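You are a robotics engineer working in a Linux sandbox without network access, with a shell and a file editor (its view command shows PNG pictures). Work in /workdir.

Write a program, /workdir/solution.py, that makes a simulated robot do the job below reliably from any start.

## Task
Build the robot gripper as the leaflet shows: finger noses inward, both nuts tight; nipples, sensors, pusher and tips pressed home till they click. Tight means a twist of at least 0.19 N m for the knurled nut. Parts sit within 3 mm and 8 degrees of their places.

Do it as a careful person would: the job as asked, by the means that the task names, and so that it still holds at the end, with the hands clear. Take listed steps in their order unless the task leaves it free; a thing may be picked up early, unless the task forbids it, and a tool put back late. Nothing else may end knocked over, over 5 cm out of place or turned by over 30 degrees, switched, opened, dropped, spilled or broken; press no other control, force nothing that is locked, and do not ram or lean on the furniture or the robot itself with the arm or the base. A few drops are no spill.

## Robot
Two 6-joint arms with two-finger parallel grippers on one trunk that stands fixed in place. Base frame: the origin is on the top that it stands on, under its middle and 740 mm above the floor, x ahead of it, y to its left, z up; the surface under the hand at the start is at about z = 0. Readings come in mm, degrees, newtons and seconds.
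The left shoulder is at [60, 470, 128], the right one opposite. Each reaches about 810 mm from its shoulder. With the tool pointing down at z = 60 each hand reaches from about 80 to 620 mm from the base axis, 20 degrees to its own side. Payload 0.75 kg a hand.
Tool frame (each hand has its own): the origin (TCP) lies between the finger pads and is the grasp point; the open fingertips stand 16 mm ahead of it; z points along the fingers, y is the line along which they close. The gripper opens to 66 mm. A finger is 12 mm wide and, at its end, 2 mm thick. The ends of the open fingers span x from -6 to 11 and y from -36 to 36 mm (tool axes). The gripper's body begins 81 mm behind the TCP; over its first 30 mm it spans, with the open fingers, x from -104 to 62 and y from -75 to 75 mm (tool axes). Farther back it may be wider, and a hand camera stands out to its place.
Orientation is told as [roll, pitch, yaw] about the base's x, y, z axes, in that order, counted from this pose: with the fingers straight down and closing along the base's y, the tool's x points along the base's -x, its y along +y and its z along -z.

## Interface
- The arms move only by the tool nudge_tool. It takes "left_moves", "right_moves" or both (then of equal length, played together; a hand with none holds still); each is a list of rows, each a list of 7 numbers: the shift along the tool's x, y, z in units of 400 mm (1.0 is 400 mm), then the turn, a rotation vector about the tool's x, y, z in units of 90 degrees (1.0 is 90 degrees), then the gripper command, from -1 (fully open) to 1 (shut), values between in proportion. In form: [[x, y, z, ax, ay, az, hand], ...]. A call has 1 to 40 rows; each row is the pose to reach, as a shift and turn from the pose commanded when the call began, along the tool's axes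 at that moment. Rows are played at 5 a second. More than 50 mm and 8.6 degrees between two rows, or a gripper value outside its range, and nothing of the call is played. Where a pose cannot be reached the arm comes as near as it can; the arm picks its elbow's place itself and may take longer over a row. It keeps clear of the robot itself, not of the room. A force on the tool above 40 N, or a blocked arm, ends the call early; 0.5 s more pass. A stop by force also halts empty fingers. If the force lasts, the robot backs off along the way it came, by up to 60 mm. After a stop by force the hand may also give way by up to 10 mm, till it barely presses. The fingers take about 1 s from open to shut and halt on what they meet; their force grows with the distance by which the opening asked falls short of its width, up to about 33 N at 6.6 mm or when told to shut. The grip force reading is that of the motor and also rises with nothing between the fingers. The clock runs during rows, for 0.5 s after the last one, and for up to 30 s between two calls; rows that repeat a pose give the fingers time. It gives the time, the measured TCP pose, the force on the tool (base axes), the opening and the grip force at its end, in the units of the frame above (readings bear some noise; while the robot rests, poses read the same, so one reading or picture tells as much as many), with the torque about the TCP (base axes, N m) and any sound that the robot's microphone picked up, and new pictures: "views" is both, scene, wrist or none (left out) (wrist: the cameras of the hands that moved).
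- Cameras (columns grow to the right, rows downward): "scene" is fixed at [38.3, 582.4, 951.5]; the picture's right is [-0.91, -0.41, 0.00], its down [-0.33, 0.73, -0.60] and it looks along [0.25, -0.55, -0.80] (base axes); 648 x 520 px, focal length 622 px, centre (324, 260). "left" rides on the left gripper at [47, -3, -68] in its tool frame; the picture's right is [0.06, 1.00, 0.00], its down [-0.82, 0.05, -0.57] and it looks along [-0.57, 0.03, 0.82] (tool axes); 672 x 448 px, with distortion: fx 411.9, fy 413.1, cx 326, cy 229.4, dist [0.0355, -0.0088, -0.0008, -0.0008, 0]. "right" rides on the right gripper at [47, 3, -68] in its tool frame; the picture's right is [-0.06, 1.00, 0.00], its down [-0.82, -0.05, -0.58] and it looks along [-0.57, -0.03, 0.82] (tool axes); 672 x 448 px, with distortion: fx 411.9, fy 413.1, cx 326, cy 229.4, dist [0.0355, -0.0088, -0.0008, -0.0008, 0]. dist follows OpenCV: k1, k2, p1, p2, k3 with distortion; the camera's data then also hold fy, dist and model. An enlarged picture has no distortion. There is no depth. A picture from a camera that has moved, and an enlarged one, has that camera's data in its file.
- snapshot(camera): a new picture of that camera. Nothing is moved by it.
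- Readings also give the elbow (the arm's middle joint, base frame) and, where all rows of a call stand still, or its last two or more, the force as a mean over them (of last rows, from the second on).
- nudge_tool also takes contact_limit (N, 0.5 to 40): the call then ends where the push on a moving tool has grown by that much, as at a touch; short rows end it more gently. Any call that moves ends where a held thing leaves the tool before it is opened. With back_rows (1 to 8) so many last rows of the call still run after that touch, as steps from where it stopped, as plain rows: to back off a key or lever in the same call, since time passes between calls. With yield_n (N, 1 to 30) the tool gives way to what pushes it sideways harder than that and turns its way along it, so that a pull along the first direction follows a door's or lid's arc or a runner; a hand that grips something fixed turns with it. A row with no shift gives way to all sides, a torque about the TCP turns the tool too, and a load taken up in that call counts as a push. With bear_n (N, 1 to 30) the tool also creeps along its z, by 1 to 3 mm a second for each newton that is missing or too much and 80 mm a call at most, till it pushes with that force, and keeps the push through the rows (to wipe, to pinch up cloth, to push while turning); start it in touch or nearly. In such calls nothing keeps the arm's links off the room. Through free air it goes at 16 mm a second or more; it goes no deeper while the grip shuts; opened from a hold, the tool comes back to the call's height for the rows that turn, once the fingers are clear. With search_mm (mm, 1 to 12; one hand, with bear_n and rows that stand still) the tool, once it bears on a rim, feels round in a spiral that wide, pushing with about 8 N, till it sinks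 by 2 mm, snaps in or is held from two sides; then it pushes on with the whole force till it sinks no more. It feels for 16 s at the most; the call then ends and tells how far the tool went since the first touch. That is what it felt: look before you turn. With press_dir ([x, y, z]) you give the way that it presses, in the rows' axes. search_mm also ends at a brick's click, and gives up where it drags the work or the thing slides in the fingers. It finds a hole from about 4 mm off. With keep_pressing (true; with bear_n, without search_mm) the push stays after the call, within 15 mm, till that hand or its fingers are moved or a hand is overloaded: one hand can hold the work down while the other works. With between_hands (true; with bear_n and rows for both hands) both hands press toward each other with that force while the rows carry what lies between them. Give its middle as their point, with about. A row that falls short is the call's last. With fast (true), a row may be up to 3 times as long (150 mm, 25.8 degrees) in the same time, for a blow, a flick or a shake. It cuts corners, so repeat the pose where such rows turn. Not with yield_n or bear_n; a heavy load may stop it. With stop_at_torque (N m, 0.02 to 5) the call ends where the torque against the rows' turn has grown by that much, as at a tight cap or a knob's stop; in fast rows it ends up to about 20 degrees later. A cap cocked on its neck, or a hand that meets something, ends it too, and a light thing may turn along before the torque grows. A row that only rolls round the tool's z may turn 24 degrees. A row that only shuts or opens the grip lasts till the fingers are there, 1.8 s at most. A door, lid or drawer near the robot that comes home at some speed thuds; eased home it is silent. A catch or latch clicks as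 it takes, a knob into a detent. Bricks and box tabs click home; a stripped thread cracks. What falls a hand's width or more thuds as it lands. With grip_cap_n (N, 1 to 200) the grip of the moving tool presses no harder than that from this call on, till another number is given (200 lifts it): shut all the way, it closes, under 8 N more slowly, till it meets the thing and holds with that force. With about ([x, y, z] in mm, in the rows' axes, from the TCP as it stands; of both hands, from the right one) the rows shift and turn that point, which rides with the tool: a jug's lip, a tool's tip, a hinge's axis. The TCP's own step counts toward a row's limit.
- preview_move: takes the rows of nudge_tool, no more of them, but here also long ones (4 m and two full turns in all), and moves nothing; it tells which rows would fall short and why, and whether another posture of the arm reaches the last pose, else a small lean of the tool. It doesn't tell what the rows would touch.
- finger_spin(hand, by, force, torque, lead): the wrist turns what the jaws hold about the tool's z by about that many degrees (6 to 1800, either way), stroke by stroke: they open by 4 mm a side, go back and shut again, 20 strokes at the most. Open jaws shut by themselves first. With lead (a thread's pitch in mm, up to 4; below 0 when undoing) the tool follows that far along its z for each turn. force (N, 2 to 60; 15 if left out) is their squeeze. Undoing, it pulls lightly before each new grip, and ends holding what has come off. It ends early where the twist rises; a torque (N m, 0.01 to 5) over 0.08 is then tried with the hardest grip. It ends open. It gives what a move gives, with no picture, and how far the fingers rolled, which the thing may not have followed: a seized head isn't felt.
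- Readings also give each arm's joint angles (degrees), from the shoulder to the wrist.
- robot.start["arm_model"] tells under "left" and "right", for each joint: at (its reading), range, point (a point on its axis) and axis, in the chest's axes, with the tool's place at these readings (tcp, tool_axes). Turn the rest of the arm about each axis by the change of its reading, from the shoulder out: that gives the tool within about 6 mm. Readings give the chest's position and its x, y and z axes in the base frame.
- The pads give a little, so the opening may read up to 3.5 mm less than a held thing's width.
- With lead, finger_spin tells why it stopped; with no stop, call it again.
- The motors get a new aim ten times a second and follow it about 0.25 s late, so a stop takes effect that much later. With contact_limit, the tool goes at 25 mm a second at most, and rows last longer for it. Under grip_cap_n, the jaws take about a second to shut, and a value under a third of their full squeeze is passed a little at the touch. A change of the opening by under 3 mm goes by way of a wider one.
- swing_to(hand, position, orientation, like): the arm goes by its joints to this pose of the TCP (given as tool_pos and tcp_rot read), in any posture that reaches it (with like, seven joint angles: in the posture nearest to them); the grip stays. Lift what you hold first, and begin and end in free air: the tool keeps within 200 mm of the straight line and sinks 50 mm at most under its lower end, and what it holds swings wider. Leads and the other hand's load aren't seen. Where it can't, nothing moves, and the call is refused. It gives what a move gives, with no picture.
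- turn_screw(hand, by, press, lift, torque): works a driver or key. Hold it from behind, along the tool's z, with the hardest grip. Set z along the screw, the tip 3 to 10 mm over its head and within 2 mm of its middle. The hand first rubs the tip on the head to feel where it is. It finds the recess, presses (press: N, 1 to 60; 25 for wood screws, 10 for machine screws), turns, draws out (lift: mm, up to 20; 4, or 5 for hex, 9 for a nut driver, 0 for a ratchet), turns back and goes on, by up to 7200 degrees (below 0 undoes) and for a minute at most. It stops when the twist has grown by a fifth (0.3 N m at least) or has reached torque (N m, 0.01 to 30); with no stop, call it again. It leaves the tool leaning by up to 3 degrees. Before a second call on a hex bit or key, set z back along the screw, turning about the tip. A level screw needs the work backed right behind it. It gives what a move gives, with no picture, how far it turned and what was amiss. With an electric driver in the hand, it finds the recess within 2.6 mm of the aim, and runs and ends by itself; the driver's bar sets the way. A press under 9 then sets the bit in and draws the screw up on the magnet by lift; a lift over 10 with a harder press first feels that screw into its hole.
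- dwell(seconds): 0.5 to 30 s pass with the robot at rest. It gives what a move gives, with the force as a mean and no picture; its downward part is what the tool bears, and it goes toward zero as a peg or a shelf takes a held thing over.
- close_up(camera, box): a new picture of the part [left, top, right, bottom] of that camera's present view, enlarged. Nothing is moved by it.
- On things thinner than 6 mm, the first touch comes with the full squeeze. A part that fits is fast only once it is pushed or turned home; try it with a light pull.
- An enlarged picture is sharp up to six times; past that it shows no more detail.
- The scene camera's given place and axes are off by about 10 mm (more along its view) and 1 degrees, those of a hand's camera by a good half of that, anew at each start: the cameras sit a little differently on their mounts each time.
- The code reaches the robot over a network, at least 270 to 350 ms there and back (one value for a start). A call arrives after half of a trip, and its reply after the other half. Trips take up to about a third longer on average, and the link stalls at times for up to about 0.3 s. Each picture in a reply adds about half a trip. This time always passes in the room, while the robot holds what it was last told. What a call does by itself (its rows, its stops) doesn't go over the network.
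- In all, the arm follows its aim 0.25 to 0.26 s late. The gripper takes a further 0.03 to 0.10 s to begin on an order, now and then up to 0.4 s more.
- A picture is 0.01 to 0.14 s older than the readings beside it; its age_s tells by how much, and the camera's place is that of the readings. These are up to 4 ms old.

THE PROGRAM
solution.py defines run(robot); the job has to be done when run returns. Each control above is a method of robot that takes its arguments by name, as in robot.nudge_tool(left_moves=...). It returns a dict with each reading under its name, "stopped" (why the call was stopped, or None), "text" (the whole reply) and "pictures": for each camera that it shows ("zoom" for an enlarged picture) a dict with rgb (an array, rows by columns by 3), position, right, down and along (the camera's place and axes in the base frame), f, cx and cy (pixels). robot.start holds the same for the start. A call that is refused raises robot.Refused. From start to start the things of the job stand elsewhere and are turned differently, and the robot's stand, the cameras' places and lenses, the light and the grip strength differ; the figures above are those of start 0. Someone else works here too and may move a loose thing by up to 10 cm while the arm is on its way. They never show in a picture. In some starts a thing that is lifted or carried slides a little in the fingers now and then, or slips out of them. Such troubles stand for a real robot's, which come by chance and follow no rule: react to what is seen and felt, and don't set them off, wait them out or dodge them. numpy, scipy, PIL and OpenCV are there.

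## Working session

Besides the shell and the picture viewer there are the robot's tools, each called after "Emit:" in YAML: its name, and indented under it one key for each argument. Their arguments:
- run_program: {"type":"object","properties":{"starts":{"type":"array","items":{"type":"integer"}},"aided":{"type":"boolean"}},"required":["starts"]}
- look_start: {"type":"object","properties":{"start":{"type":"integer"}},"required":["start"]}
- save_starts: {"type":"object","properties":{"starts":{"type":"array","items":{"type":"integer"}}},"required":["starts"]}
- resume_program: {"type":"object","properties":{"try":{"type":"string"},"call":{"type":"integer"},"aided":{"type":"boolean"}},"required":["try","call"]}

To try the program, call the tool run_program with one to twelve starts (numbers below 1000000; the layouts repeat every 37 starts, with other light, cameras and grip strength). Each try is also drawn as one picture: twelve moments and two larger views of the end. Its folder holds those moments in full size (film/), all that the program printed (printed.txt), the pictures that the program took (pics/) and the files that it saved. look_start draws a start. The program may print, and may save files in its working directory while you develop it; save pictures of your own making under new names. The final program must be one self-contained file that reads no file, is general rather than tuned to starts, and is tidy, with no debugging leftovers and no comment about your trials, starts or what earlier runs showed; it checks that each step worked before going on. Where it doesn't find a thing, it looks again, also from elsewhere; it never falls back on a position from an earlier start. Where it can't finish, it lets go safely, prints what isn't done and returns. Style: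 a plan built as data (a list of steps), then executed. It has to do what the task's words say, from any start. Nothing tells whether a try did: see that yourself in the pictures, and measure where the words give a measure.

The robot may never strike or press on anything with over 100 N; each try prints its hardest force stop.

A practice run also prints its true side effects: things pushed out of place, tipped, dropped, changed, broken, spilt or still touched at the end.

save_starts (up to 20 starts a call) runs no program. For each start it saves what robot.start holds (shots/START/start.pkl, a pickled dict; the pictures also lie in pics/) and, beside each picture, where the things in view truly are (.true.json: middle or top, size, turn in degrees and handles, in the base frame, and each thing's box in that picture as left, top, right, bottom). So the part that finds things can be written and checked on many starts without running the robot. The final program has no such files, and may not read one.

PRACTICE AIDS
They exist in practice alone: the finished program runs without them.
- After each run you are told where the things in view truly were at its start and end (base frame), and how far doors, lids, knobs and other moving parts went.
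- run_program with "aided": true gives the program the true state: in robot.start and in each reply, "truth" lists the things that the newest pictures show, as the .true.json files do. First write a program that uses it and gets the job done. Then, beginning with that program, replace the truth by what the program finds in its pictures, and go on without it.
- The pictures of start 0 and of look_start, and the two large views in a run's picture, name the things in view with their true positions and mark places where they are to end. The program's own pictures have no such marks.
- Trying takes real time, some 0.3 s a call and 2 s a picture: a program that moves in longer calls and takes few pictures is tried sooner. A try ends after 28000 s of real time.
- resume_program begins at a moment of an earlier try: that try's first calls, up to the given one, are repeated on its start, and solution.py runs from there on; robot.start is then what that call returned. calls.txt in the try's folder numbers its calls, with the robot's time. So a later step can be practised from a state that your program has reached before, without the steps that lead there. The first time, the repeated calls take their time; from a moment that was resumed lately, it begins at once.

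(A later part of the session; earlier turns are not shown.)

```bash
cd /workdir && cat src/e_world.py
```

```text
# ---------------------------------------------------------------- the map of the table

JITTER = spread(0.3, 0.3, 0.3, 0.1, 0.1, 0.1)
FLAT = [0, 1, 5]


@dataclass(eq=False)
class Thing:
    """Something on the table; `evidence` tells how well the pictures bore it out."""
    kind: str
    place: np.ndarray
    shape: Shape = None
    evidence: float = 0.0

    def __post_init__(self):
        self.shape = self.shape or SHAPES[self.kind]

    @property
    def body(self):
        return self.place @ self.shape.rest

    @property
    def spot(self):
        return self.place[:2, 3]

    def distances(self, points):
        return self.shape.distances(apply(inverse(self.place), points))


def gap_between(shape, place, things):
    """The least distance of the shape at this place from any of the things, up to 30."""
    gap, back, corners = 30.0, inverse(place), apply(place, shape.corners)
    for thing in things:
        middle = apply(thing.place, thing.shape.middle)
        if shape.distances(apply(back, [middle]))[0] - thing.shape.radius < gap:
            edges = apply(back @ thing.place, thing.shape.creases(4.0)[:, :3])
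            gap = min(gap, shape.distances(edges).min(), thing.distances(corners).min())
    return gap


class Shot(Picture):
    """A picture of a hand camera, with the readings that go with it."""

    def __init__(self, data, chain, joints, opening):
        super().__init__(data)
        self.chain, self.joints = chain, joints
        self.jaws = jaws_shape(opening)
        self.blocked = self.cover([(self.jaws, inverse(chain.mount))], 5)
        self.sightings = {}
        self.refresh()

    def refresh(self):
        self.camera = self.chain.camera(self.joints)
        self.slopes = self.chain.camera_slopes(self.joints)

    def frame(self, thing):
        return inverse(self.camera) @ thing.place

    def ground(self, pixels, height=0.0):
        """Where the pixels' rays come down to this height."""
        rays = self.rays(pixels) @ self.camera[:3, :3].T
        return self.camera[:3, 3] + rays * (height - self.camera[2, 3]) / np.minimum(rays[..., 2:], -0.05)

    def share(self, thing):
        """How much of the thing lies in the free part of the picture."""
        seen = apply(self.frame(thing), thing.shape.creases(4.0)[:, :3])
        return float(np.mean(self.shows(self.project(seen)) & (seen[:, 2] > 15)))

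    def before(self, thing, things):
        """The (shape, frame) pairs of the things that may hide some of this one."""
        ray = apply(self.frame(thing), thing.shape.middle)
        others = [(other.shape, self.frame(other)) for other in things if other is not thing]
        return [(shape, frame) for shape, frame in others
                if length(np.cross(unit(ray), apply(frame, shape.middle))) < shape.radius + thing.shape.radius]

    @cached_property
    def grey(self):
        """The colour of the bare table."""
        return np.median(self.colours(~self.blocked)[::17], 0)

    def coloured_like(self, kind, mask):
        """The share of the masked pixels that have the colour of this kind of thing."""
        logs = np.log((self.colours(mask) + 8) / (self.grey + 8))
        hue = np.cumsum((0, *TINTS.get(kind, (0, 0))))
        expected = np.minimum(logs[:, [hue.argmax()]] + hue.max() - hue, np.log(263 / (self.grey + 8)))
        doubt = 0.15 + 0.2 * self.glare.mean()
        alike = length(np.diff(logs - expected)) < doubt + 0.35 * length(np.diff(expected))
        if kind in TINTS:
            alike &= ~self.glare[mask]
        elif kind in ("cover", "rack", "pusher"):
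            alike &= logs[:, 1] > -0.1 if kind == "pusher" else logs[:, 1] < -0.2
        return alike.sum() / max(len(alike), 1)

    def colour_fit(self, thing, frame):
        """That share among the pixels that the thing covers at this frame."""
        return self.coloured_like(thing.kind, self.cover([(thing.shape, frame)], -1) & ~self.blocked)

    def way_up(self, thing, frame):
        """The shape of the thing at this frame: a standing cap is upside down if its dark bore shows."""
        top = thing.shape.corners[:, 2].max()
        pixels = np.array([self.project(apply(frame, at_height(polygon(radius, 12), top))) for radius in (1.5, 5)])
        if thing.kind not in CAPS or not thing.shape.is_round or not self.shows(pixels).all():
            return thing.shape
        bore, face = self.sample(pixels).sum(2)
        return rests(thing.kind)[-1 if np.percentile(bore, 25) < 0.75 * np.median(face) else 0]

    def inspect(self, thing, others):
        """The thing's shape and match: as expected, or lying in another way if that fits far better."""
        frame, wide = self.frame(thing), spread(5, 5, 0.4, 0.15, 0.15, 10)
        match = self.seek(thing.shape, frame, spread(2.5, 2.5, 0.4, 0.15, 0.15, 5), others)
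        if match.quality < 0.6 and thing.kind in SMALL:
            options = {shape: self.seek(shape, frame, wide, others, 360) for shape in {thing.shape, *rests(thing.kind)}}
            shape, best = max(options.items(), key=lambda option: option[1].evidence)
            if best.quality > 0.58 and best.evidence > max(match.evidence, options[thing.shape].evidence) + 1.2:
                return shape, best
        return thing.shape, match

    def blobs(self, things, gap):
        """The clusters of edges on the table that none of the things explains."""
        busy = (self.gradient[0] > 2.0) & ~self.blocked
        busy &= ~self.cover([(thing.shape, self.frame(thing)) for thing in things], 5)
        _, labels, stats, _ = cv2.connectedComponentsWithStats(busy.astype(np.uint8))
        busy &= stats[labels, cv2.CC_STAT_AREA] > 10
        brush = cv2.getStructuringElement(cv2.MORPH_ELLIPSE, (gap, gap))
        count, labels = cv2.connectedComponents(cv2.dilate(busy.astype(np.uint8), brush))
        for label in range(1, count):
            mask = busy & (labels == label)
            pixels = np.argwhere(mask)[:, ::-1]
            points = self.ground(pixels, 15)
            slant = length(points - self.camera[:3, 3]) / self.camera[2, 3]
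            usable = (slant < 1.75) & (abs(points[:, 0] - 320) < 400) & (abs(points[:, 1]) < 600)
            if usable.sum() > 40:
                spot, radius = cv2.minEnclosingCircle(points[usable, :2].astype(np.float32))
                whole = self.shows(np.argwhere(labels == label)[:, ::-1], 1).all()
                yield Blob(self, np.nonzero(mask), np.array(spot), radius, slant.mean() + (not whole))


@dataclass
class Blob:
    shot: Shot
    mask: tuple
    spot: np.ndarray
    radius: float
    awkwardness: float


class Map:
    """The places of the things and the errors of the arms, fitted to all sightings together."""

    def __init__(self, chains, fixtures):
        self.chains, self.fixtures = chains, fixtures
        self.things, self.shots, self.jaw_sightings = [], [], []
        self.failed_grasps, self.struck = [], []
        self.counts = {**LARGE, **SMALL}
        self.built = SHAPES["flange"]
        self.adjust()

    def columns(self):
        sizes = [len(chain.errors) for chain in self.chains] + [3] * len(self.things)
        blocks = np.split(np.arange(sum(sizes)), np.cumsum(sizes)[:-1])
        return dict(zip(self.chains + self.things, blocks)), sum(sizes)

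    def adjust(self, rounds=2):
        self.index, size = self.columns()
        for _ in range(rounds):
            stiffness, pull = np.eye(size) / 30 ** 2, np.zeros(size)
            for columns, slopes, weights, errors in self._terms():
                stiffness[np.ix_(columns, columns)] += slopes.T @ weights @ slopes
                pull[columns] += slopes.T @ weights @ errors
            self.covariance = np.linalg.inv(stiffness)
            step = self.covariance @ pull
            for chain in self.chains:
                chain.errors = chain.errors + step[self.index[chain]]
            for thing in self.things:
                x, y, yaw = step[self.index[thing]]
                thing.place = thing.place @ flat_pose(x, y, 0, yaw)
            for shot in self.shots:
                shot.refresh()

    def _terms(self):
        for chain in self.chains:
            yield self.index[chain], np.eye(len(chain.errors)), np.diag(chain.DOUBTS ** -2), -chain.errors
        for chain, frame, weights in self.jaw_sightings:
            yield (self.index[chain][12:], -retell(inverse(chain.mount)), weights,
                   twist_between(inverse(chain.mount), frame))
        for shot in self.shots:
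            if shot.sightings:
                yield self._shot_term(shot)

    def _shot_term(self, shot):
        things = list(shot.sightings)
        by_camera = np.vstack([-retell(shot.frame(thing)) for thing in things])
        errors = [twist_between(shot.frame(thing), shot.sightings[thing][0]) for thing in things]
        trust = [shot.sightings[thing][1] for thing in things]
        weights = block_diag(*trust)
        for _ in range(3):
            gain = np.linalg.solve(by_camera.T @ weights @ by_camera + np.linalg.inv(JITTER), by_camera.T @ weights)
            rests = errors - (by_camera @ gain @ np.ravel(errors)).reshape(-1, 6)
            reduced = weights - weights @ by_camera @ gain
            weights = block_diag(*(own / (1 + rest @ own @ rest / 30) for own, rest in zip(trust, rests)))
        columns = np.concatenate([self.index[item] for item in [shot.chain] + things])
        slopes = np.c_[by_camera @ shot.slopes, np.kron(np.eye(len(things)), np.eye(6)[:, FLAT])]
        return columns, slopes, reduced, np.ravel(errors)

    def slack(self, shot, thing, shift=0.5, yaw=0.5):
        """The covariance of where the thing is expected in the shot, if it may be so far off."""
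        by_camera = -retell(shot.frame(thing))
        columns, slopes = self.index[shot.chain], by_camera @ shot.slopes
        if thing in self.index:
            columns, slopes = np.r_[columns, self.index[thing]], np.c_[slopes, np.eye(6)[:, FLAT]]
        return (slopes @ self.covariance[np.ix_(columns, columns)] @ slopes.T
                + by_camera @ JITTER @ by_camera.T + spread(shift, shift, 0.1, 0.05, 0.05, yaw))

    def see_jaws(self, data, chain, opening):
        """Finds from the fingers' outline how the camera sits on its mount."""
        picture, shape = Picture(data), jaws_shape(opening)
        anchor = inverse(chain.mount)
        slack = retell(anchor) @ spread(*chain.DOUBTS[12:]) @ retell(anchor).T
        fits = []
        for depth in range(-15, 16, 5):
            frame = shifted(anchor, (0, 0, depth))
            for _, shift in picture.likely_shifts(shape, frame, 70, 3, count=1):
                moved = shifted(frame, np.r_[shift * frame[2, 3] / picture.focal, 0])
                fits.append(picture.fit(shape, moved, slack, (14, 10, 6, 4, 2.5, 1.5), anchor=anchor))
        best = max(fits, key=lambda match: match.quality)
        if best.quality > 0.5:
            self.jaw_sightings.append((chain, *best.sighting()))
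            self.adjust()

    @property
    def everything(self):
        return self.things + self.fixtures

    def match(self, shot, thing, shift=1.0, yaw=1.0):
        """Looks for the thing where the map expects it."""
        return shot.seek(thing.shape, shot.frame(thing), self.slack(shot, thing, shift, yaw),
                         shot.before(thing, self.everything))

    def sight(self, shot, thing):
        shot.sightings.pop(thing, None)
        if shot.share(thing) > (0.3 if thing.kind in LARGE else 0.7):
            found = self.match(shot, thing)
            if found.quality > 0.6 and (thing.kind in SMALL or shot.colour_fit(thing, found.frame) > 0.6):
                shot.sightings[thing] = found.sighting()
        return thing in shot.sightings

    def of_kind(self, kind):
        return [thing for thing in self.things if thing.kind == kind]

    def missing(self, kinds):
        return [kind for kind in kinds if len(self.of_kind(kind)) < self.counts[kind]]

    def strike(self, thing):
        self.things.remove(thing)
        self.struck.append(thing)

    def is_phantom(self, thing):
        """Whether such a thing has twice been struck off at this spot."""
        return sum(other.kind == thing.kind and length(other.spot - thing.spot) < 25 for other in self.struck) > 1

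    def is_free(self, spot):
        point = np.array([[*spot, 5.0]])
        return all(thing.distances(point)[0] > 5 for thing in self.everything)

    def guess(self, blob, kind, shape):
        """The best match of this shape to the blob, or None if it is no such thing."""
        shot, mixed = blob.shot, len(shape.members) > 1
        if blob.radius < 0.35 * shape.radius or shot.coloured_like(kind, blob.mask) < 0.03:
            return None
        trial = Thing(kind, flat_pose(*blob.spot), shape)
        slack = self.slack(shot, trial, min(abs(blob.radius - shape.radius), 90) / 3 + 3, 10)
        yaws = 360 if abs(shape.rest[2, 2]) < 0.99 else SYMMETRY.get(kind, 0)
        match = shot.seek(shape, shot.frame(trial), slack, shot.before(trial, self.everything), yaws, 4)
        trial.place = shot.camera @ match.frame
        colour = shot.colour_fit(trial, match.frame)
        shown = shot.share(trial) * len(match.points) / (len(shot.outline(shape, match.frame)[0]) + 1)
        if kind in LARGE and not mixed:
            likely = match.quality > 0.7 and match.weakest > 0.55 and colour > 0.65
        else:
            likely = match.quality > 0.55 and (mixed or colour > 0.4)
        log2('  large', kind, round(match.quality, 2), round(colour, 2), round(shown, 2)) if kind in LARGE and match.quality > 0.65 else 0
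        if likely and shown > 0.65 and length(trial.spot - blob.spot) < blob.radius + 5:
            return match
        return None

    def discover_large(self, shot):
        for kind in self.missing(LARGE):
            shape = self.built if kind == "flange" else SHAPES[kind]
            for blob in shot.blobs(self.everything, 25):
                match = self.guess(blob, kind, shape)
                thing = match and Thing(kind, levelled(shot.camera @ match.frame), shape)
                if thing and gap_between(shape, thing.place, self.everything) > -4:
                    self.things.append(thing)
                    if shot in self.shots:
                        shot.sightings[thing] = match.sighting()
                        self.sight_everywhere(thing)
                    break

    def sight_everywhere(self, thing):
        self.adjust()
        for shot in sorted(self.shots, key=lambda shot: -shot.share(thing)):
            if thing not in shot.sightings and self.sight(shot, thing):
                self.adjust()

    def identify(self, blob, forms, shots):
        """The thing that explains the blob best, judged in several shots; None if there is none."""
        options = []
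        for kind, shape in forms:
            match = self.guess(blob, kind, shape)
            if match:
                thing = Thing(kind, levelled(blob.shot.camera @ match.frame), shape)
                views = [shot for shot in shots if shot is not blob.shot and shot.share(thing) > 0.9]
                views.sort(key=lambda shot: length(shot.camera[:2, 3] - thing.spot))
                matches = [self.match(shot, thing, 1, 2) for shot in views[:3]]
                matches = [match] + [view for view in matches if len(view.points) > 10]
                thing.evidence = np.mean([view.evidence for view in matches])
                log2('    ?', blob.spot.round(), round(blob.radius), kind, round(lean_of(shape.rest)), thing.spot.round(), round(thing.evidence, 1), [round(view.quality, 2) for view in matches])
                if np.mean([view.quality for view in matches]) > 0.58:
                    options.append(replace(thing, shape=blob.shot.way_up(thing, match.frame)))
        return max(options, key=lambda option: option.evidence, default=None)

    def discover_small(self, shots, forms):
        """Explains the blobs by these (kind, shape) pairs; of too many of a kind the known and best are kept."""
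        known = list(self.things)
        blobs = [blob for shot in shots for blob in shot.blobs(self.everything, 9)]
        for blob in sorted(blobs, key=lambda blob: blob.awkwardness + blob.radius / 100):
            if blob.radius < 70 and self.is_free(blob.spot):
                thing = self.identify(blob, forms, shots)
                if thing and self.is_free(thing.spot) and not self.is_phantom(thing):
                    self.things.append(thing)
        for kind in SMALL:
            ranked = sorted(self.of_kind(kind), key=lambda thing: (thing not in known, -thing.evidence))
            for thing in ranked[self.counts[kind]:]:
                self.things.remove(thing)

    def discover_missing(self, shots):
        for _ in range(2):
            forms = [(kind, shape) for kind in self.missing(SMALL) for shape in rests(kind)]
            if forms:
                self.discover_small(shots, forms)

    def calibrate(self):
        """Finds the large things, and by them the errors of the arms."""
        for shot in self.shots:
            self.discover_large(shot)
        for thing in self.things:
            self.sight_everywhere(thing)

    def take_in(self, other):
        """Adds the map that one arm has made; the things that were known before tie the arms together."""
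        self.shots += other.shots
        self.jaw_sightings += other.jaw_sightings
        for thing in other.things:
            twin = next(iter(self.of_kind(thing.kind)), thing)
            flip = flat_pose(0, 0, 0, 180 * round(yaw_of(inverse(thing.place) @ twin.place) / 180))
            apart = twist_between(thing.place @ flip, twin.place)
            for shot in other.shots:
                frame, weights = shot.sightings.pop(thing, (None, None))
                if frame is not None and length(apart[:3]) < 110 and length(apart[3:]) < 15:
                    shot.sightings[twin] = frame @ flip, retell(flip) @ weights @ retell(flip).T
            if twin is thing:
                self.things.append(thing)
        self.adjust(4)

    def study(self):
        """Completes the map: first the large things, then the small ones."""
        for thing in self.things:
            self.sight_everywhere(thing)
        for doubt in (25, 25, 6):
            self.refine_leaflet(doubt)
        self.calibrate()
        self.discover_small(self.shots, [(kind, SHAPES[kind]) for kind in SMALL])
        self.discover_missing(self.shots)
        for shot, thing in itertools.product(self.shots, self.things):
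            self.sight(shot, thing)
        self.adjust(3)
        self.shots = []

    def review(self, shots):
        """Forgets the things that these shots do not bear out, and looks in them for all that are missing."""
        for thing in list(self.things):
            views = [self.match(shot, thing) for shot in shots
                     if shot.share(thing) > (0.5 if thing.kind in LARGE else 0.9)]
            qualities = [view.quality for view in views if len(view.points) > 15]
            if qualities and np.mean(qualities) < 0.5:
                log('    forget', thing.kind, thing.spot.round(), np.round(qualities, 2))
                self.things.remove(thing)
        for shot in shots:
            self.discover_large(shot)
        self.discover_missing(shots)

    def refine_leaflet(self, doubt):
        """Moves the leaflet to the place near by that the shots together bear out best."""
        leaflet = self.fixtures[-1]
        views = sorted(self.shots, key=lambda shot: -shot.share(leaflet))[:10]
        wide, close = spread(doubt, doubt, 0.5, 0.1, 0.1, 1.5), spread(1, 1, 0.3, 0.1, 0.1, 0.2)

        def support(place):
            return sum(shot.fit(leaflet.shape, inverse(shot.camera) @ place, close, (5, 2)).evidence for shot in views)

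        leaflet.place = max((levelled(shot.camera @ shot.seek(leaflet.shape, shot.frame(leaflet), wide).frame)
                             for shot in views), key=support)
```

```bash
cd /workdir && cat src/h_plan.py src/x2.py mk.sh fin.py dev.py
```

```text
# ---------------------------------------------------------------- choosing grasps

PINCH = np.array([2.5, 0.0, 11.5])  # where the pads meet a part, in the tool's frame
HOVER = 40.0
EASY_REACH = 555.0  # how far from its shoulder a hand can work upright
SLIGHT_LEANS = (0, 10, 20)
ALL_LEANS = (0, 12, -12, 24, -24, 35, -35, 44, -44, 50)


@dataclass(frozen=True)
class Hold:
    """Where a part may be pinched: a point, the width there and the ways the camera may face."""
    point: tuple
    width: float
    yaws: tuple = tuple(range(0, 360, 15))
    cost: float = 0.0


HOLDS = {
    "sensor": [Hold((0, 0, 21), 14)],
    "nipple": [Hold((0, 0, 18.5), 14.9, tuple(range(0, 360, 60))),
               Hold((0, 0, 18.5), 17.2, tuple(range(30, 360, 60)), 4.0)],
    "ring": [Hold((0, 0, 6), 26)],
    "pin": [Hold((0, 0, 21.5), 8)],
    "housing": [Hold((0, 0, 16), 46, (0, 180))],
    "piston": [Hold((0, 0, 22), 12)],
    "guide": [Hold((0, 0, 8), 46, (0, 180))],
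    "slide": [Hold((0, 0, 19), 14, (0, 90, 180, 270))],
    "cover": [Hold((0, 0, 5.8), 46, (0, 180))],
    "pusher": [Hold((0, 0, 8.5), 18)],
    "nut": [Hold((0, 0, 12), 26)],
    "finger": [Hold((0, 0, 24), 24, (0, 180)), Hold((4.35, 0, 35), 32.7, (90, 270), 0.5)],
    "tip": [Hold((0, 0, 12), 16)],
}


@cache
def hand_shape(opening):
    """All of the hand that may touch something: fingers, camera, body and wrist."""
    shape = Shape()
    for blade in jaws_shape(opening).solids[::2]:
        shape.solid(blade)
    for side in (1, -1):
        shape.prism(rectangle(50, 38, 0, side * (opening / 2 + 27)), -81, -42)
    shape.prism(rectangle(44, 44, 48), -115, -54)
    shape.prism(rectangle(84, 154), -150, -78)
    shape.prism(rectangle(70, 54, -71), -145, -84)
    return shape.prism(rectangle(110, 110), -260, -150)


def clearance(tool):
    """How high the lowest corner of the hand is over the table."""
    return apply(tool, hand_shape(0).corners)[:, 2].min()


@dataclass
class Carry:
    """One move of a part: the arm, the tool's pose in the part's frame, and how the part is left."""
    arm: Arm
    grasp: np.ndarray
    width: float
    goal: Thing
    cost: float

    def claims(self, thing):
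        """The room that this carry of the thing needs."""
        hand = hand_shape(self.width + 14)
        return [self.goal] + [Thing("hand", end.body @ self.grasp, hand) for end in (thing, self.goal)]


def cheapest(carries):
    return min(filter(None, carries), key=lambda carry: carry.cost, default=None)


def alike(thing):
    """The thing in each turn in which it looks and works the same."""
    step = SYMMETRY.get(thing.kind, 15) if abs(thing.body[2, 2]) > 0.99 else 360
    return [replace(thing, place=thing.place @ flat_pose(0, 0, 0, yaw)) for yaw in range(0, 360, step)]


def grasps(thing, holds, leans):
    """(Tool pose in the part's frame, width, cost) of each way to take it with level jaws."""
    for hold, lean in itertools.product(holds, leans):
        for yaw in hold.yaws:
            across = thing.body[:3, :3] @ turn((0, 0, yaw))[:, 1]
            rotation = tool_rotation(np.degrees(np.arctan2(-across[0], across[1])), lean)
            tool = pose(apply(thing.body, hold.point), rotation) @ pose(-PINCH)
            rise = max(thing.place[2, 3] + 1.0 - clearance(tool), 0)
            if abs(across[2]) < 0.05 and rise < 4:
                yield inverse(thing.body) @ shifted(tool, UP * rise), hold.width, hold.cost + abs(lean) / 12


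def more_upright(thing):
    """The shapes in which a tipped part may be let go so that it ends nearer to upright."""
    upright, down = SHAPES[thing.kind], -thing.shape.rest[2, :3]
    shapes = [shape for shape in rests(thing.kind) if lean_of(shape.rest) < lean_of(thing.body) - 40]
    if down[2] < 0.99:
        side = unit(down * (1, 1, 0))
        foot = upright.corners[upright.corners[:, 2] < 0.5] - upright.centre_of_mass
        slant = 0.5 * np.arctan2((foot @ side).max(), upright.centre_of_mass[2])
        shapes.append(tipped(upright, side * np.sin(slant) - UP * np.cos(slant)))
    return sorted(shapes, key=lambda shape: lean_of(shape.rest))


def dragged(thing, point, shift):
    """The thing after it has been drawn over the table by one of its points."""
    place, step = thing.place, shift / 10
    for _ in range(10):
        lever = place[:3, :3] @ point * (1, 1, 0)
        yaw = np.cross(lever, step)[2] / (lever @ lever + 0.6 * thing.shape.radius ** 2) / RAD
        place = shifted(place @ flat_pose(*point, yaw) @ pose(-point), step)
    return replace(thing, place=place)


class Planner:
    """Weighs the ways to move one thing among the others."""

    def __init__(self, table, thing, ignored=(), claims=()):
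        self.thing = thing
        self.obstacles = [other for other in (*table.everything, *claims) if other not in (thing, *ignored)]
        self.failed_grasps = table.failed_grasps
        self.landmarks = np.array([fixture.spot for fixture in table.fixtures])
        self.known, self.asked = {}, {}

    def strain(self, arm, tool, opening, lift=HOVER):
        """How awkward the pose is; infinite where the arm cannot go there and that much higher."""
        key = arm.side, opening, lift, (tool.round(2) + 0.0).tobytes()
            self.known[key] = np.inf
            joints = arm.chain.joints(tool)
            if joints[2] > JOINT_LOW[2] and abs(joints[3]) < JOINT_HIGH[3] + 10 and clearance(tool) > 0:
                margin = min(arm.margin(tool), arm.margin(shifted(tool, UP * lift)))
                gap = gap_between(hand_shape(opening), tool, self.obstacles) if margin > 0 else 0
                if gap > 1.5:
                    stretch = max(62 - joints[2], 0)
                    failures = sum(length(twist_between(tool, failed)) < 20 for failed in self.failed_grasps)
                    self.known[key] = (15 / (margin + 4) + 8 / gap + stretch / 5 + abs(joints[5]) / 300
                                       + arm.crowding(tool) ** 2 / 600 + 4 * failures)

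    def is_allowed(self, arm, tool):
        """Whether the robot lets the hand come down to this pose."""
        key = arm.side, (tool.round(2) + 0.0).tobytes()
        if key not in self.asked:
            self.asked[key] = not any(arm.is_held_off(arm.raised(tool, height)) for height in (0, 20, 45, 75))
        return self.asked[key]

    def carry(self, arm, thing, goals, lift=HOVER, leans=ALL_LEANS, holds=None):
        """The easiest carry of the thing to one of the goals, or None."""
        best = Carry(arm, None, 0, None, np.inf)
        for grasp, width, cost in grasps(thing, holds or HOLDS[thing.kind], leans):
            start = cost + self.strain(arm, thing.body @ grasp, width + 14) if cost < best.cost - 1 else np.inf
            for goal in goals if start < best.cost - 0.5 else []:
                total = start + self.strain(arm, goal.body @ grasp, width + 8, lift)
                if total < best.cost and all(self.is_allowed(arm, end.body @ grasp) for end in (thing, goal)):
                    best = Carry(arm, grasp, width, goal, total)
        return best if best.goal else None

    def free_spots(self, giver, taker):
        """Bare spots that suit both arms, the best first; the table is sure to reach as far as its fixtures."""
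        low, high = self.landmarks.min(0) + 50, self.landmarks.max(0) - 50
        grid = np.array([(x, y, 5.0) for x in np.arange(low[0], high[0], 12) for y in np.arange(low[1], high[1], 12)])
        inside = np.minimum(grid[:, :2] - low, high - grid[:, :2]).min(1)
        room = np.min([other.distances(grid) for other in self.obstacles] + [inside + 90], 0)
        outline = self.thing.shape.corners[:, :2]
        far_giver, far_taker = (length(grid[:, :2] - arm.chain.shoulder[:2]) for arm in (giver, taker))
        wanted = length(outline).max() + (45 if self.thing.body[2, 2] > 0.99 else 150)
        score = (np.minimum(room, wanted) - 0.5 * np.maximum(far_taker - 520, 0)
                 - 0.2 * np.maximum(far_giver - 540, 0) - 0.02 * length(grid[:, :2] - self.thing.spot)
                 - 0.5 * np.maximum(170 - length(grid[:, :2]), 0))
        usable = (far_taker < 580) & (far_giver < 660) & (np.minimum(far_giver, far_taker) > 280)
        usable &= room > outline.max(0).min() + 14
        for _ in range(10):
            if usable.any():
                spot = grid[np.where(usable, score, -np.inf).argmax()]
                usable &= length(grid - spot) > 40
                yield spot[:2]

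    def turned(self, spot, shape, step=30, room=14):
        """The thing in this shape at the spot, in each turn that makes a difference and has room."""
        span = SYMMETRY.get(self.thing.kind, 1) if abs(shape.rest[2, 2]) > 0.99 else 360
        stops = [Thing(self.thing.kind, flat_pose(*spot, 0, yaw), shape) for yaw in range(0, span, step)]
        return [stop for stop in stops if gap_between(shape, stop.place, self.obstacles) > room]

    def relay(self, giver, taker, onward):
        """The giver's carry to a spot from where the taker can go on; onward(taker, thing) plans that."""
        found = []
        if length(self.thing.spot - giver.chain.shoulder[:2]) < 740:
            for spot in self.free_spots(giver, taker):
                for stop in self.turned(spot, self.thing.shape):
                    second = onward(taker, stop)
                    first = second and self.carry(giver, self.thing, alike(stop))
                    if first:
                        found.append(replace(first, cost=first.cost + second.cost + 1))
                if len({tuple(carry.goal.spot) for carry in found}) >= 3:
                    break
        return cheapest(found)

    def first_carry(self, arms, takers, onward, easy):
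        """The carry that `onward` plans if it is easy; else the better of it and a way by another spot."""
        direct = cheapest(onward(arm, self.thing) for arm in takers)
        if direct and direct.cost < easy:
            return direct
        return cheapest([direct] + [self.relay(giver, taker, onward) for giver in arms for taker in takers])

    def toward_seat(self, arms, seats, lift):
        def onward(arm, thing):
            carry = self.carry(arm, thing, seats, lift, SLIGHT_LEANS)
            return carry and replace(carry, cost=carry.cost + 40 * arm.glare ** 2)

        takers = [arm for arm in arms if length(seats[0].spot - arm.chain.shoulder[:2]) < 640]
        return self.first_carry(arms, takers, onward, 6)

    def toward_upright(self, arms):
        shapes = more_upright(self.thing)
        spots = {arm: list(self.free_spots(arm, arm))[:4] for arm in arms}

        def onward(arm, thing):
            for shape in shapes:
                goals = [goal for spot in spots[arm] for stop in self.turned(spot, shape, 15) for goal in alike(stop)]
                carry = self.carry(arm, thing, goals)
                if carry:
                    return replace(carry, cost=carry.cost + lean_of(shape.rest) / 10)
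            return None

        return self.first_carry(arms, arms, onward, 25)

    def aside(self, arms):
        """The easiest carry to a bare spot."""
        return cheapest(self.carry(arm, self.thing, alike(stop)) for arm in arms
                        for spot in list(self.free_spots(arm, arm))[:3] for stop in self.turned(spot, self.thing.shape))

    def toward_open(self, arms):
        """The easiest drag of a plate by one of its ends to where its middle can be gripped."""
        thing, found = self.thing, []
        ends = [replace(hold, point=(*end, hold.point[2])) for hold in HOLDS[thing.kind] for end in pair(STUD_X)]
        room = min(gap_between(thing.shape, thing.place, self.obstacles) - 1, 10)
        for way in at_height(polygon(15, 12), 0):
            stops = []
            for count in range(1, 11):
                stops.append(replace(thing, place=thing.place @ pose(way * count)))
                if gap_between(thing.shape, stops[-1].place, self.obstacles) < room:
                    break
                second = cheapest(self.carry(arm, stops[-1], stops[-1:], leans=SLIGHT_LEANS) for arm in arms)
                first = second and cheapest(self.carry(arm, thing, stops[-1:], holds=ends) for arm in arms)
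                if first and all(self.strain(first.arm, stop.body @ first.grasp, first.width + 8) < np.inf
                                 for stop in stops):
                    found.append(replace(first, cost=first.cost + 2 * second.cost + count / 5))
        return cheapest(found)

    def toward_reach(self, arms, stud):
        """The least drag of the thing by its stud that brings this stud into easy reach."""
        found = []
        for arm, slant in itertools.product(arms, range(-45, 46, 15)):
            way = (arm.chain.shoulder - apply(self.thing.place, stud)) * (1, 1, 0)
            shift = turn((0, 0, slant)) @ unit(way) * (length(way) - EASY_REACH + 10) / np.cos(slant * RAD)
            goal = dragged(self.thing, stud, shift)
            twist = twist_between(self.thing.place, goal.place)
            upset = max(length(twist[:3]) / 40, length(twist[3:]) / 27)
            if upset < 1.5 and gap_between(goal.shape, goal.place, self.obstacles) > 12:
                carry = self.carry(arm, self.thing, [goal], holds=[Hold(tuple(stud), 5.8)])
                found.append(carry and replace(carry, cost=carry.cost + 20 * upset))
        return cheapest(found)

import pickle,time,os,traceback
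np.set_printoptions(precision=2,suppress=True,linewidth=200,legacy='1.25')
_LF={};_SPY=[None]
def _log(name,a):
    if name not in _LF: _LF[name]=open(name,'w')
    print(' '.join(' '.join(str(x) for x in a).split()),file=_LF[name],flush=True)
def log(*a): _log('log.txt',a)
def log2(*a): _log('log2.txt',a)
def N(): return _SPY[0].n if _SPY[0] else 0
NAMES={'gripper flange':'flange','dowel pin':'pin','orange cushion ring':'ring','yellow housing':'housing','piston':'piston','blue guide plate':'guide','jaw slide':'slide','black cover plate':'cover','gripper finger':'finger','brass hose nipple':'nipple','green sensor':'sensor','knurled nut':'nut','white pusher':'pusher','red finger tip':'tip','pin holder':'rack'}
class Spy:
    def __init__(s,robot,n=0): s._r=robot;s.start=robot.start;s.Refused=robot.Refused;s.n=n;s.f=open('calls.pkl','wb');_SPY[0]=s;s.b=None;s.told=[];s.truth=[];s.np=0
    def __getattr__(s,name):
        def call(**k):
            r=getattr(s._r,name)(**k);s.n+=1
            d=dict(r);d['pictures']={c:{**p,'rgb':cv2.imencode('.png',np.asarray(p['rgb']))[1]} for c,p in r['pictures'].items()}
            pickle.dump((s.n,name,k,d),s.f);s.f.flush()
            if r.get('heard') and r['heard']!='snap': log(s.n,'HEARD',r['heard'])
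            if r.get('truth') and r['pictures']: s.truth=r['truth'];s.odd()
            return r
        return call
    def odd(s):
        if not s.b: return
        known=[(k,apply(t.place@f,sh.middle)) for t in s.b.table.things for sh,f in t.shape.members for k in SHAPES if SHAPES[k] is sh]
        for t in s.truth:
            k=NAMES.get(t['name']);c=np.array(t['centre'])
            if k and not (s.b.arm.part and s.b.arm.part.kind==k) and not any(kk==k and length(p-c)<6 for kk,p in known+s.told):
                s.told.append((k,c));log(s.n,'TRUTH odd',k,c,'yaw',t['yaw'],'tilt',t['tilt'])
def truth_of(step):
    T=_SPY[0].truth;fl=[t for t in T if t['name']=='gripper flange']
    if fl:
        F=flat_pose(*fl[0]['centre'][:2],0,fl[0]['yaw']);want=apply(flat_pose(*step.seat),SHAPES[step.kind].middle)
        c=[(length(d),d.round(1),t['tilt'],wrap(t['yaw']-fl[0]['yaw'])) for t in T if NAMES.get(t['name'])==step.kind for d in [apply(inverse(F),t['centre'])-want]]
        if c: log('  TRUE',step.kind,*min(c,key=lambda x:x[0])[1:],'flange',fl[0]['centre'],fl[0]['yaw'])
def _kind(sh): return next(k for k in SHAPES if SHAPES[k] is sh)
def _pack(t): return t and (t.kind,t.place,[(_kind(sh),f) for sh,f in t.shape.members],t.evidence)
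def _shape(m): return SHAPES[m[0][0]] if len(m)==1 and np.allclose(m[0][1],np.eye(4)) else group([(SHAPES[k],f) for k,f in m])
def _unpack(p): return p and Thing(p[0],p[1],_shape(p[2]),p[3])
def save(name,b):
    t=b.table
    pickle.dump(dict(v=2,arm=b.arms.index(b.arm),done=[PLAN.index(x) for x in b.done],n=N(),counts=t.counts,built=[(_kind(sh),f) for sh,f in t.built.members],cov=t.covariance[:36,:36],
      arms=[{**{k:getattr(a,k) for k in('side','sign','asked','ways','joints','opening','aim','gripped','load','heard','held')},'part':_pack(a.part),'err':a.chain.errors,'mount':a.chain.given_mount} for a in b.arms],things=[_pack(x) for x in t.things],fixtures=[_pack(x) for x in t.fixtures]),open('%s%d.pkl'%(name,N()),'wb'))
def restore(name,robot):
    d=pickle.load(open(name,'rb'));arms=[];robot=Spy(robot,d['n']) if robot else None
    for e in d['arms']:
        a=Arm.__new__(Arm);a.__dict__.update(e);a.robot=robot;a.part=_unpack(e["part"]);a.chain=TrueChain((60,470*a.sign,128),e['mount']);a.reply=dict(pictures={},clock=0);arms.append(a)
    t=Map([a.chain for a in arms],[])
    for a in arms: a.chain.errors=a.err
    t.things=[_unpack(x) for x in d['things']];t.fixtures=[_unpack(x) for x in d['fixtures']];t.counts=d['counts'];t.built=_shape(d['built']);t.covariance=d['cov']
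    b=Builder(arms,t);b.arm=arms[d['arm']];b.done={PLAN[i] for i in (d['done'] if 'v' in d or not d['done'] else [0,1]+[i+2 for i in d['done']])}
    if robot: robot.b=b
    return b
def st(arm,tag,goal=None):
    r=arm.reply;h=arm.side;p=arm.held[:3,3] if arm.part else PINCH
    log(N(),h[0],tag,'miss' if goal is not None else 'pos',(-arm.miss(goal,p) if goal is not None else arm.tool[:3,3]).round(1),turn_vector(arm.tool@inverse(goal)).round(1) if goal is not None else '','F',r[h+'_wrist_force'],'open',arm.opening,r['stopped'] or '',r.get('heard',''))
def begin(b,step,n):
    log('=== STEP',PLAN.index(step),step.action,step.kind,'try',n,'call',N(),'t',b.arm.reply.get('clock'));save('s',b)
    _SPY[0].np+=n>3
    if _SPY[0].np>12: raise KeyboardInterrupt
def go(b,last=99):
    try:
        carry_out(b,PLAN[:last])
        left=[i for i,x in enumerate(PLAN[:last]) if x not in b.done];log('FAILED' if left else 'ALL DONE',left)
        b.free_hands()
        if not left:
            b.travel(pose(b.stack.place[:3,3]*(1,1,0)+unit((b.arm.chain.shoulder-b.stack.place[:3,3])*(1,1,0))*150,b.arm.polar(300,55)[:3,:3]));b.arm.look();log('FINAL')
            for x in PLAN[:last]: truth_of(x)
        b.park()
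    except KeyboardInterrupt: log('FAILED gave up')
    except Exception: log('CRASH',traceback.format_exc()[-900:])
def fresh(robot):
    robot=Spy(robot);arms=[Arm(robot,'left'),Arm(robot,'right')];t=time.process_time();table=survey(robot,arms)
    log('SURVEY missing',table.missing(table.counts),round(time.process_time()-t),[(t.kind,t.spot.round(),round(t.evidence,1)) for t in table.things])
    robot.b=Builder(arms,table);return robot.b
def wrap(a,p=360.0): return (a+p/2)%p-p/2
#!/bin/bash
cd /workdir; cat src/[a-w]_*.py src/x2.py "$@" > solution.py
import ast,glob,re
src=''.join(open(f).read() for f in sorted(glob.glob('/workdir/src/[a-w]_*.py')))+open('/workdir/final_run.py').read()
out=[l for l in src.split('\n') if not re.match(r'\s*(log|log2|st|save|begin|truth_of)\(',l)]
src='\n'.join(out);tree=ast.parse(src)
open('/workdir/final.py','w').write(src)
import builtins,collections
defs=[n.name for n in ast.walk(tree) if isinstance(n,(ast.FunctionDef,ast.ClassDef))]+[t.id for n in tree.body if isinstance(n,ast.Assign) for x in n.targets for t in ast.walk(x) if isinstance(t,ast.Name)]+[a.asname or a.name for n in tree.body if isinstance(n,(ast.Import,ast.ImportFrom)) for a in n.names]
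words=collections.Counter(re.findall(r'\w+',src))
print('lines',len(out),'unused',[d for d in defs if words[d]<2 and d not in('run','__post_init__')])
stored={n.id for n in ast.walk(tree) if isinstance(n,ast.Name) and not isinstance(n.ctx,ast.Load)}|set(defs)|{n.arg for n in ast.walk(tree) if isinstance(n,ast.arg)}|{n.name for n in ast.walk(tree) if isinstance(n,ast.ExceptHandler)}
print('undefined',{n.id for n in ast.walk(tree) if isinstance(n,ast.Name)}-stored-set(dir(builtins)))
for fn in ast.walk(tree):
    if isinstance(fn,ast.FunctionDef):
        s={n.id for n in ast.walk(fn) if isinstance(n,ast.Name) and isinstance(n.ctx,ast.Store)}|{a.arg for a in fn.args.args};l={n.id for n in ast.walk(fn) if isinstance(n,ast.Name) and isinstance(n.ctx,ast.Load)}
        if s-l-{'_','self'}: print('unused local',fn.name,s-l-{'_','self'})
print('long',[i+1 for i,l in enumerate(out) if len(l)>120])
import json,glob,pickle,os,sys
from PIL import Image
for f in sorted(glob.glob('/workdir/src/[a-w]_*.py')): exec(compile(open(f).read(),f,'exec'))
from mont import mont
np.set_printoptions(precision=2,suppress=True,linewidth=170)
def load(png):
    png=glob.glob(png)[0]
    d=json.load(open(png[:-4]+'.json')); d['rgb']=np.array(Image.open(png).convert('RGB'))
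    return d
def campose(d):
    M=np.array([d['right'],d['down'],d['along']]).T
    u,s,v=np.linalg.svd(M)
    return pose(d['position'],u@v)
def truth(png):
    return json.load(open(glob.glob(png)[0][:-4]+'.true.json'))['things']
def draw(pic,items,scale=1,crop=False,size=None):
    im=cv2.resize(np.uint8(pic.smooth),None,fx=scale,fy=scale,interpolation=cv2.INTER_CUBIC).copy(); allp=[]
    for it in items:
        sh,T=it[:2]
        m=pic.match(sh,T,1.5,[o[:2] for o in items if o is not it])
        px=pic.project(apply(T,m.points)); e=m.errors(T); allp+=list(px)
        for p,ee,c in zip(px,e,m.clear):
            col=(0,255,0) if abs(ee)<0.8 and c>0.2 else (255,0,0)
            cv2.circle(im,tuple((((p+.5)*scale-.5)*16).astype(int)),12,col,-1,cv2.LINE_AA,4)
        if len(it)>2 and len(px): cv2.putText(im,it[2],tuple((px.min(0)*scale).astype(int)),0,0.4,(255,255,0),1)
    if crop and allp:
        a=np.array(allp)*scale; lo=np.maximum(a.min(0)-20,0).astype(int); hi=(a.max(0)+20).astype(int)
        im=im[lo[1]:hi[1],lo[0]:hi[0]]
    if size:
        k=size/max(im.shape[:2]); im=cv2.resize(im,None,fx=k,fy=k,interpolation=cv2.INTER_AREA)
    return im
exec(open('/workdir/src/x2.py').read())
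def rundir(d): return glob.glob(f'/workdir/runs/{d}' if '_' in d else f'/workdir/runs/{d}*')[0]
def calls(d,lo=0,hi=10**6):
    out=[];f=open(rundir(d)+'/calls.pkl','rb')
    while True:
        try: c=pickle.load(f)
        except Exception: return out
        if c[0]>hi: return out
        if c[0]>=lo:
            for p in c[3]['pictures'].values():
                if np.ndim(p['rgb'])<3: p['rgb']=cv2.imdecode(p['rgb'],1)
            out.append(c)
class Replay:
    def __init__(s,d,start): s.c=calls(d,0,70);s.i=0;s.start=pickle.load(open(f'/workdir/shots/{start}/start.pkl','rb'));s.Refused=KeyError
    def __getattr__(s,name):
        def call(**k):
            n,nm,kk,r=s.c[s.i];s.i+=1;assert nm==name,(n,nm,name);return r
        return call
def shots_of(d,b,lo=0,hi=10**6):
    out={}
    for n,name,k,r in calls(d,lo,hi):
        for a in b.arms:
            if a.side in r['pictures'] and a.side+'_tool_pos' in r:
                a._note(r);out[n]=a.look()
    return out
log=print
def top(b,extra=(),k=0.8):
    im=np.full((int(800*k),int(1200*k),3),255,np.uint8)
    P=lambda p:np.int32(np.c_[(600-np.atleast_2d(p)[:,1])*k,(700-np.atleast_2d(p)[:,0])*k])
    for a in b.arms:
        for r in (580,): cv2.circle(im,tuple(P(a.chain.shoulder)[0].tolist()),int(r*k),(200,200,255),1)
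    for t in list(b.table.everything)+list(extra):
        for s in t.shape.solids: cv2.polylines(im,[cv2.convexHull(P(apply(t.place,s)))],True,(255,0,0) if any(t is e for e in extra) else (0,0,0),1)
        cv2.putText(im,t.kind,tuple((P(t.spot)[0]+(8,-8)).tolist()),0,0.4,(0,120,0),1)
    return im
Arm.glare=0
def crop(s,th,m,sz=230,mm=22):
    c=s.project(apply(m.frame,th.shape.middle));r=int(mm*s.focal[0]/apply(m.frame,th.shape.middle)[2]);k=sz/(2*r)
    im=cv2.resize(cv2.getRectSubPix(np.uint8(s.smooth),(2*r,2*r),tuple(c)),(sz,sz),interpolation=cv2.INTER_CUBIC);raw=im.copy()
    for p,sc in zip(s.project(apply(m.frame,m.points)),m.scores):
        cv2.circle(im,tuple(((p-c)*k+sz/2).astype(int).tolist()),2,(0,255,0) if sc>.5 else (255,0,0),-1)
    return raw,im
```

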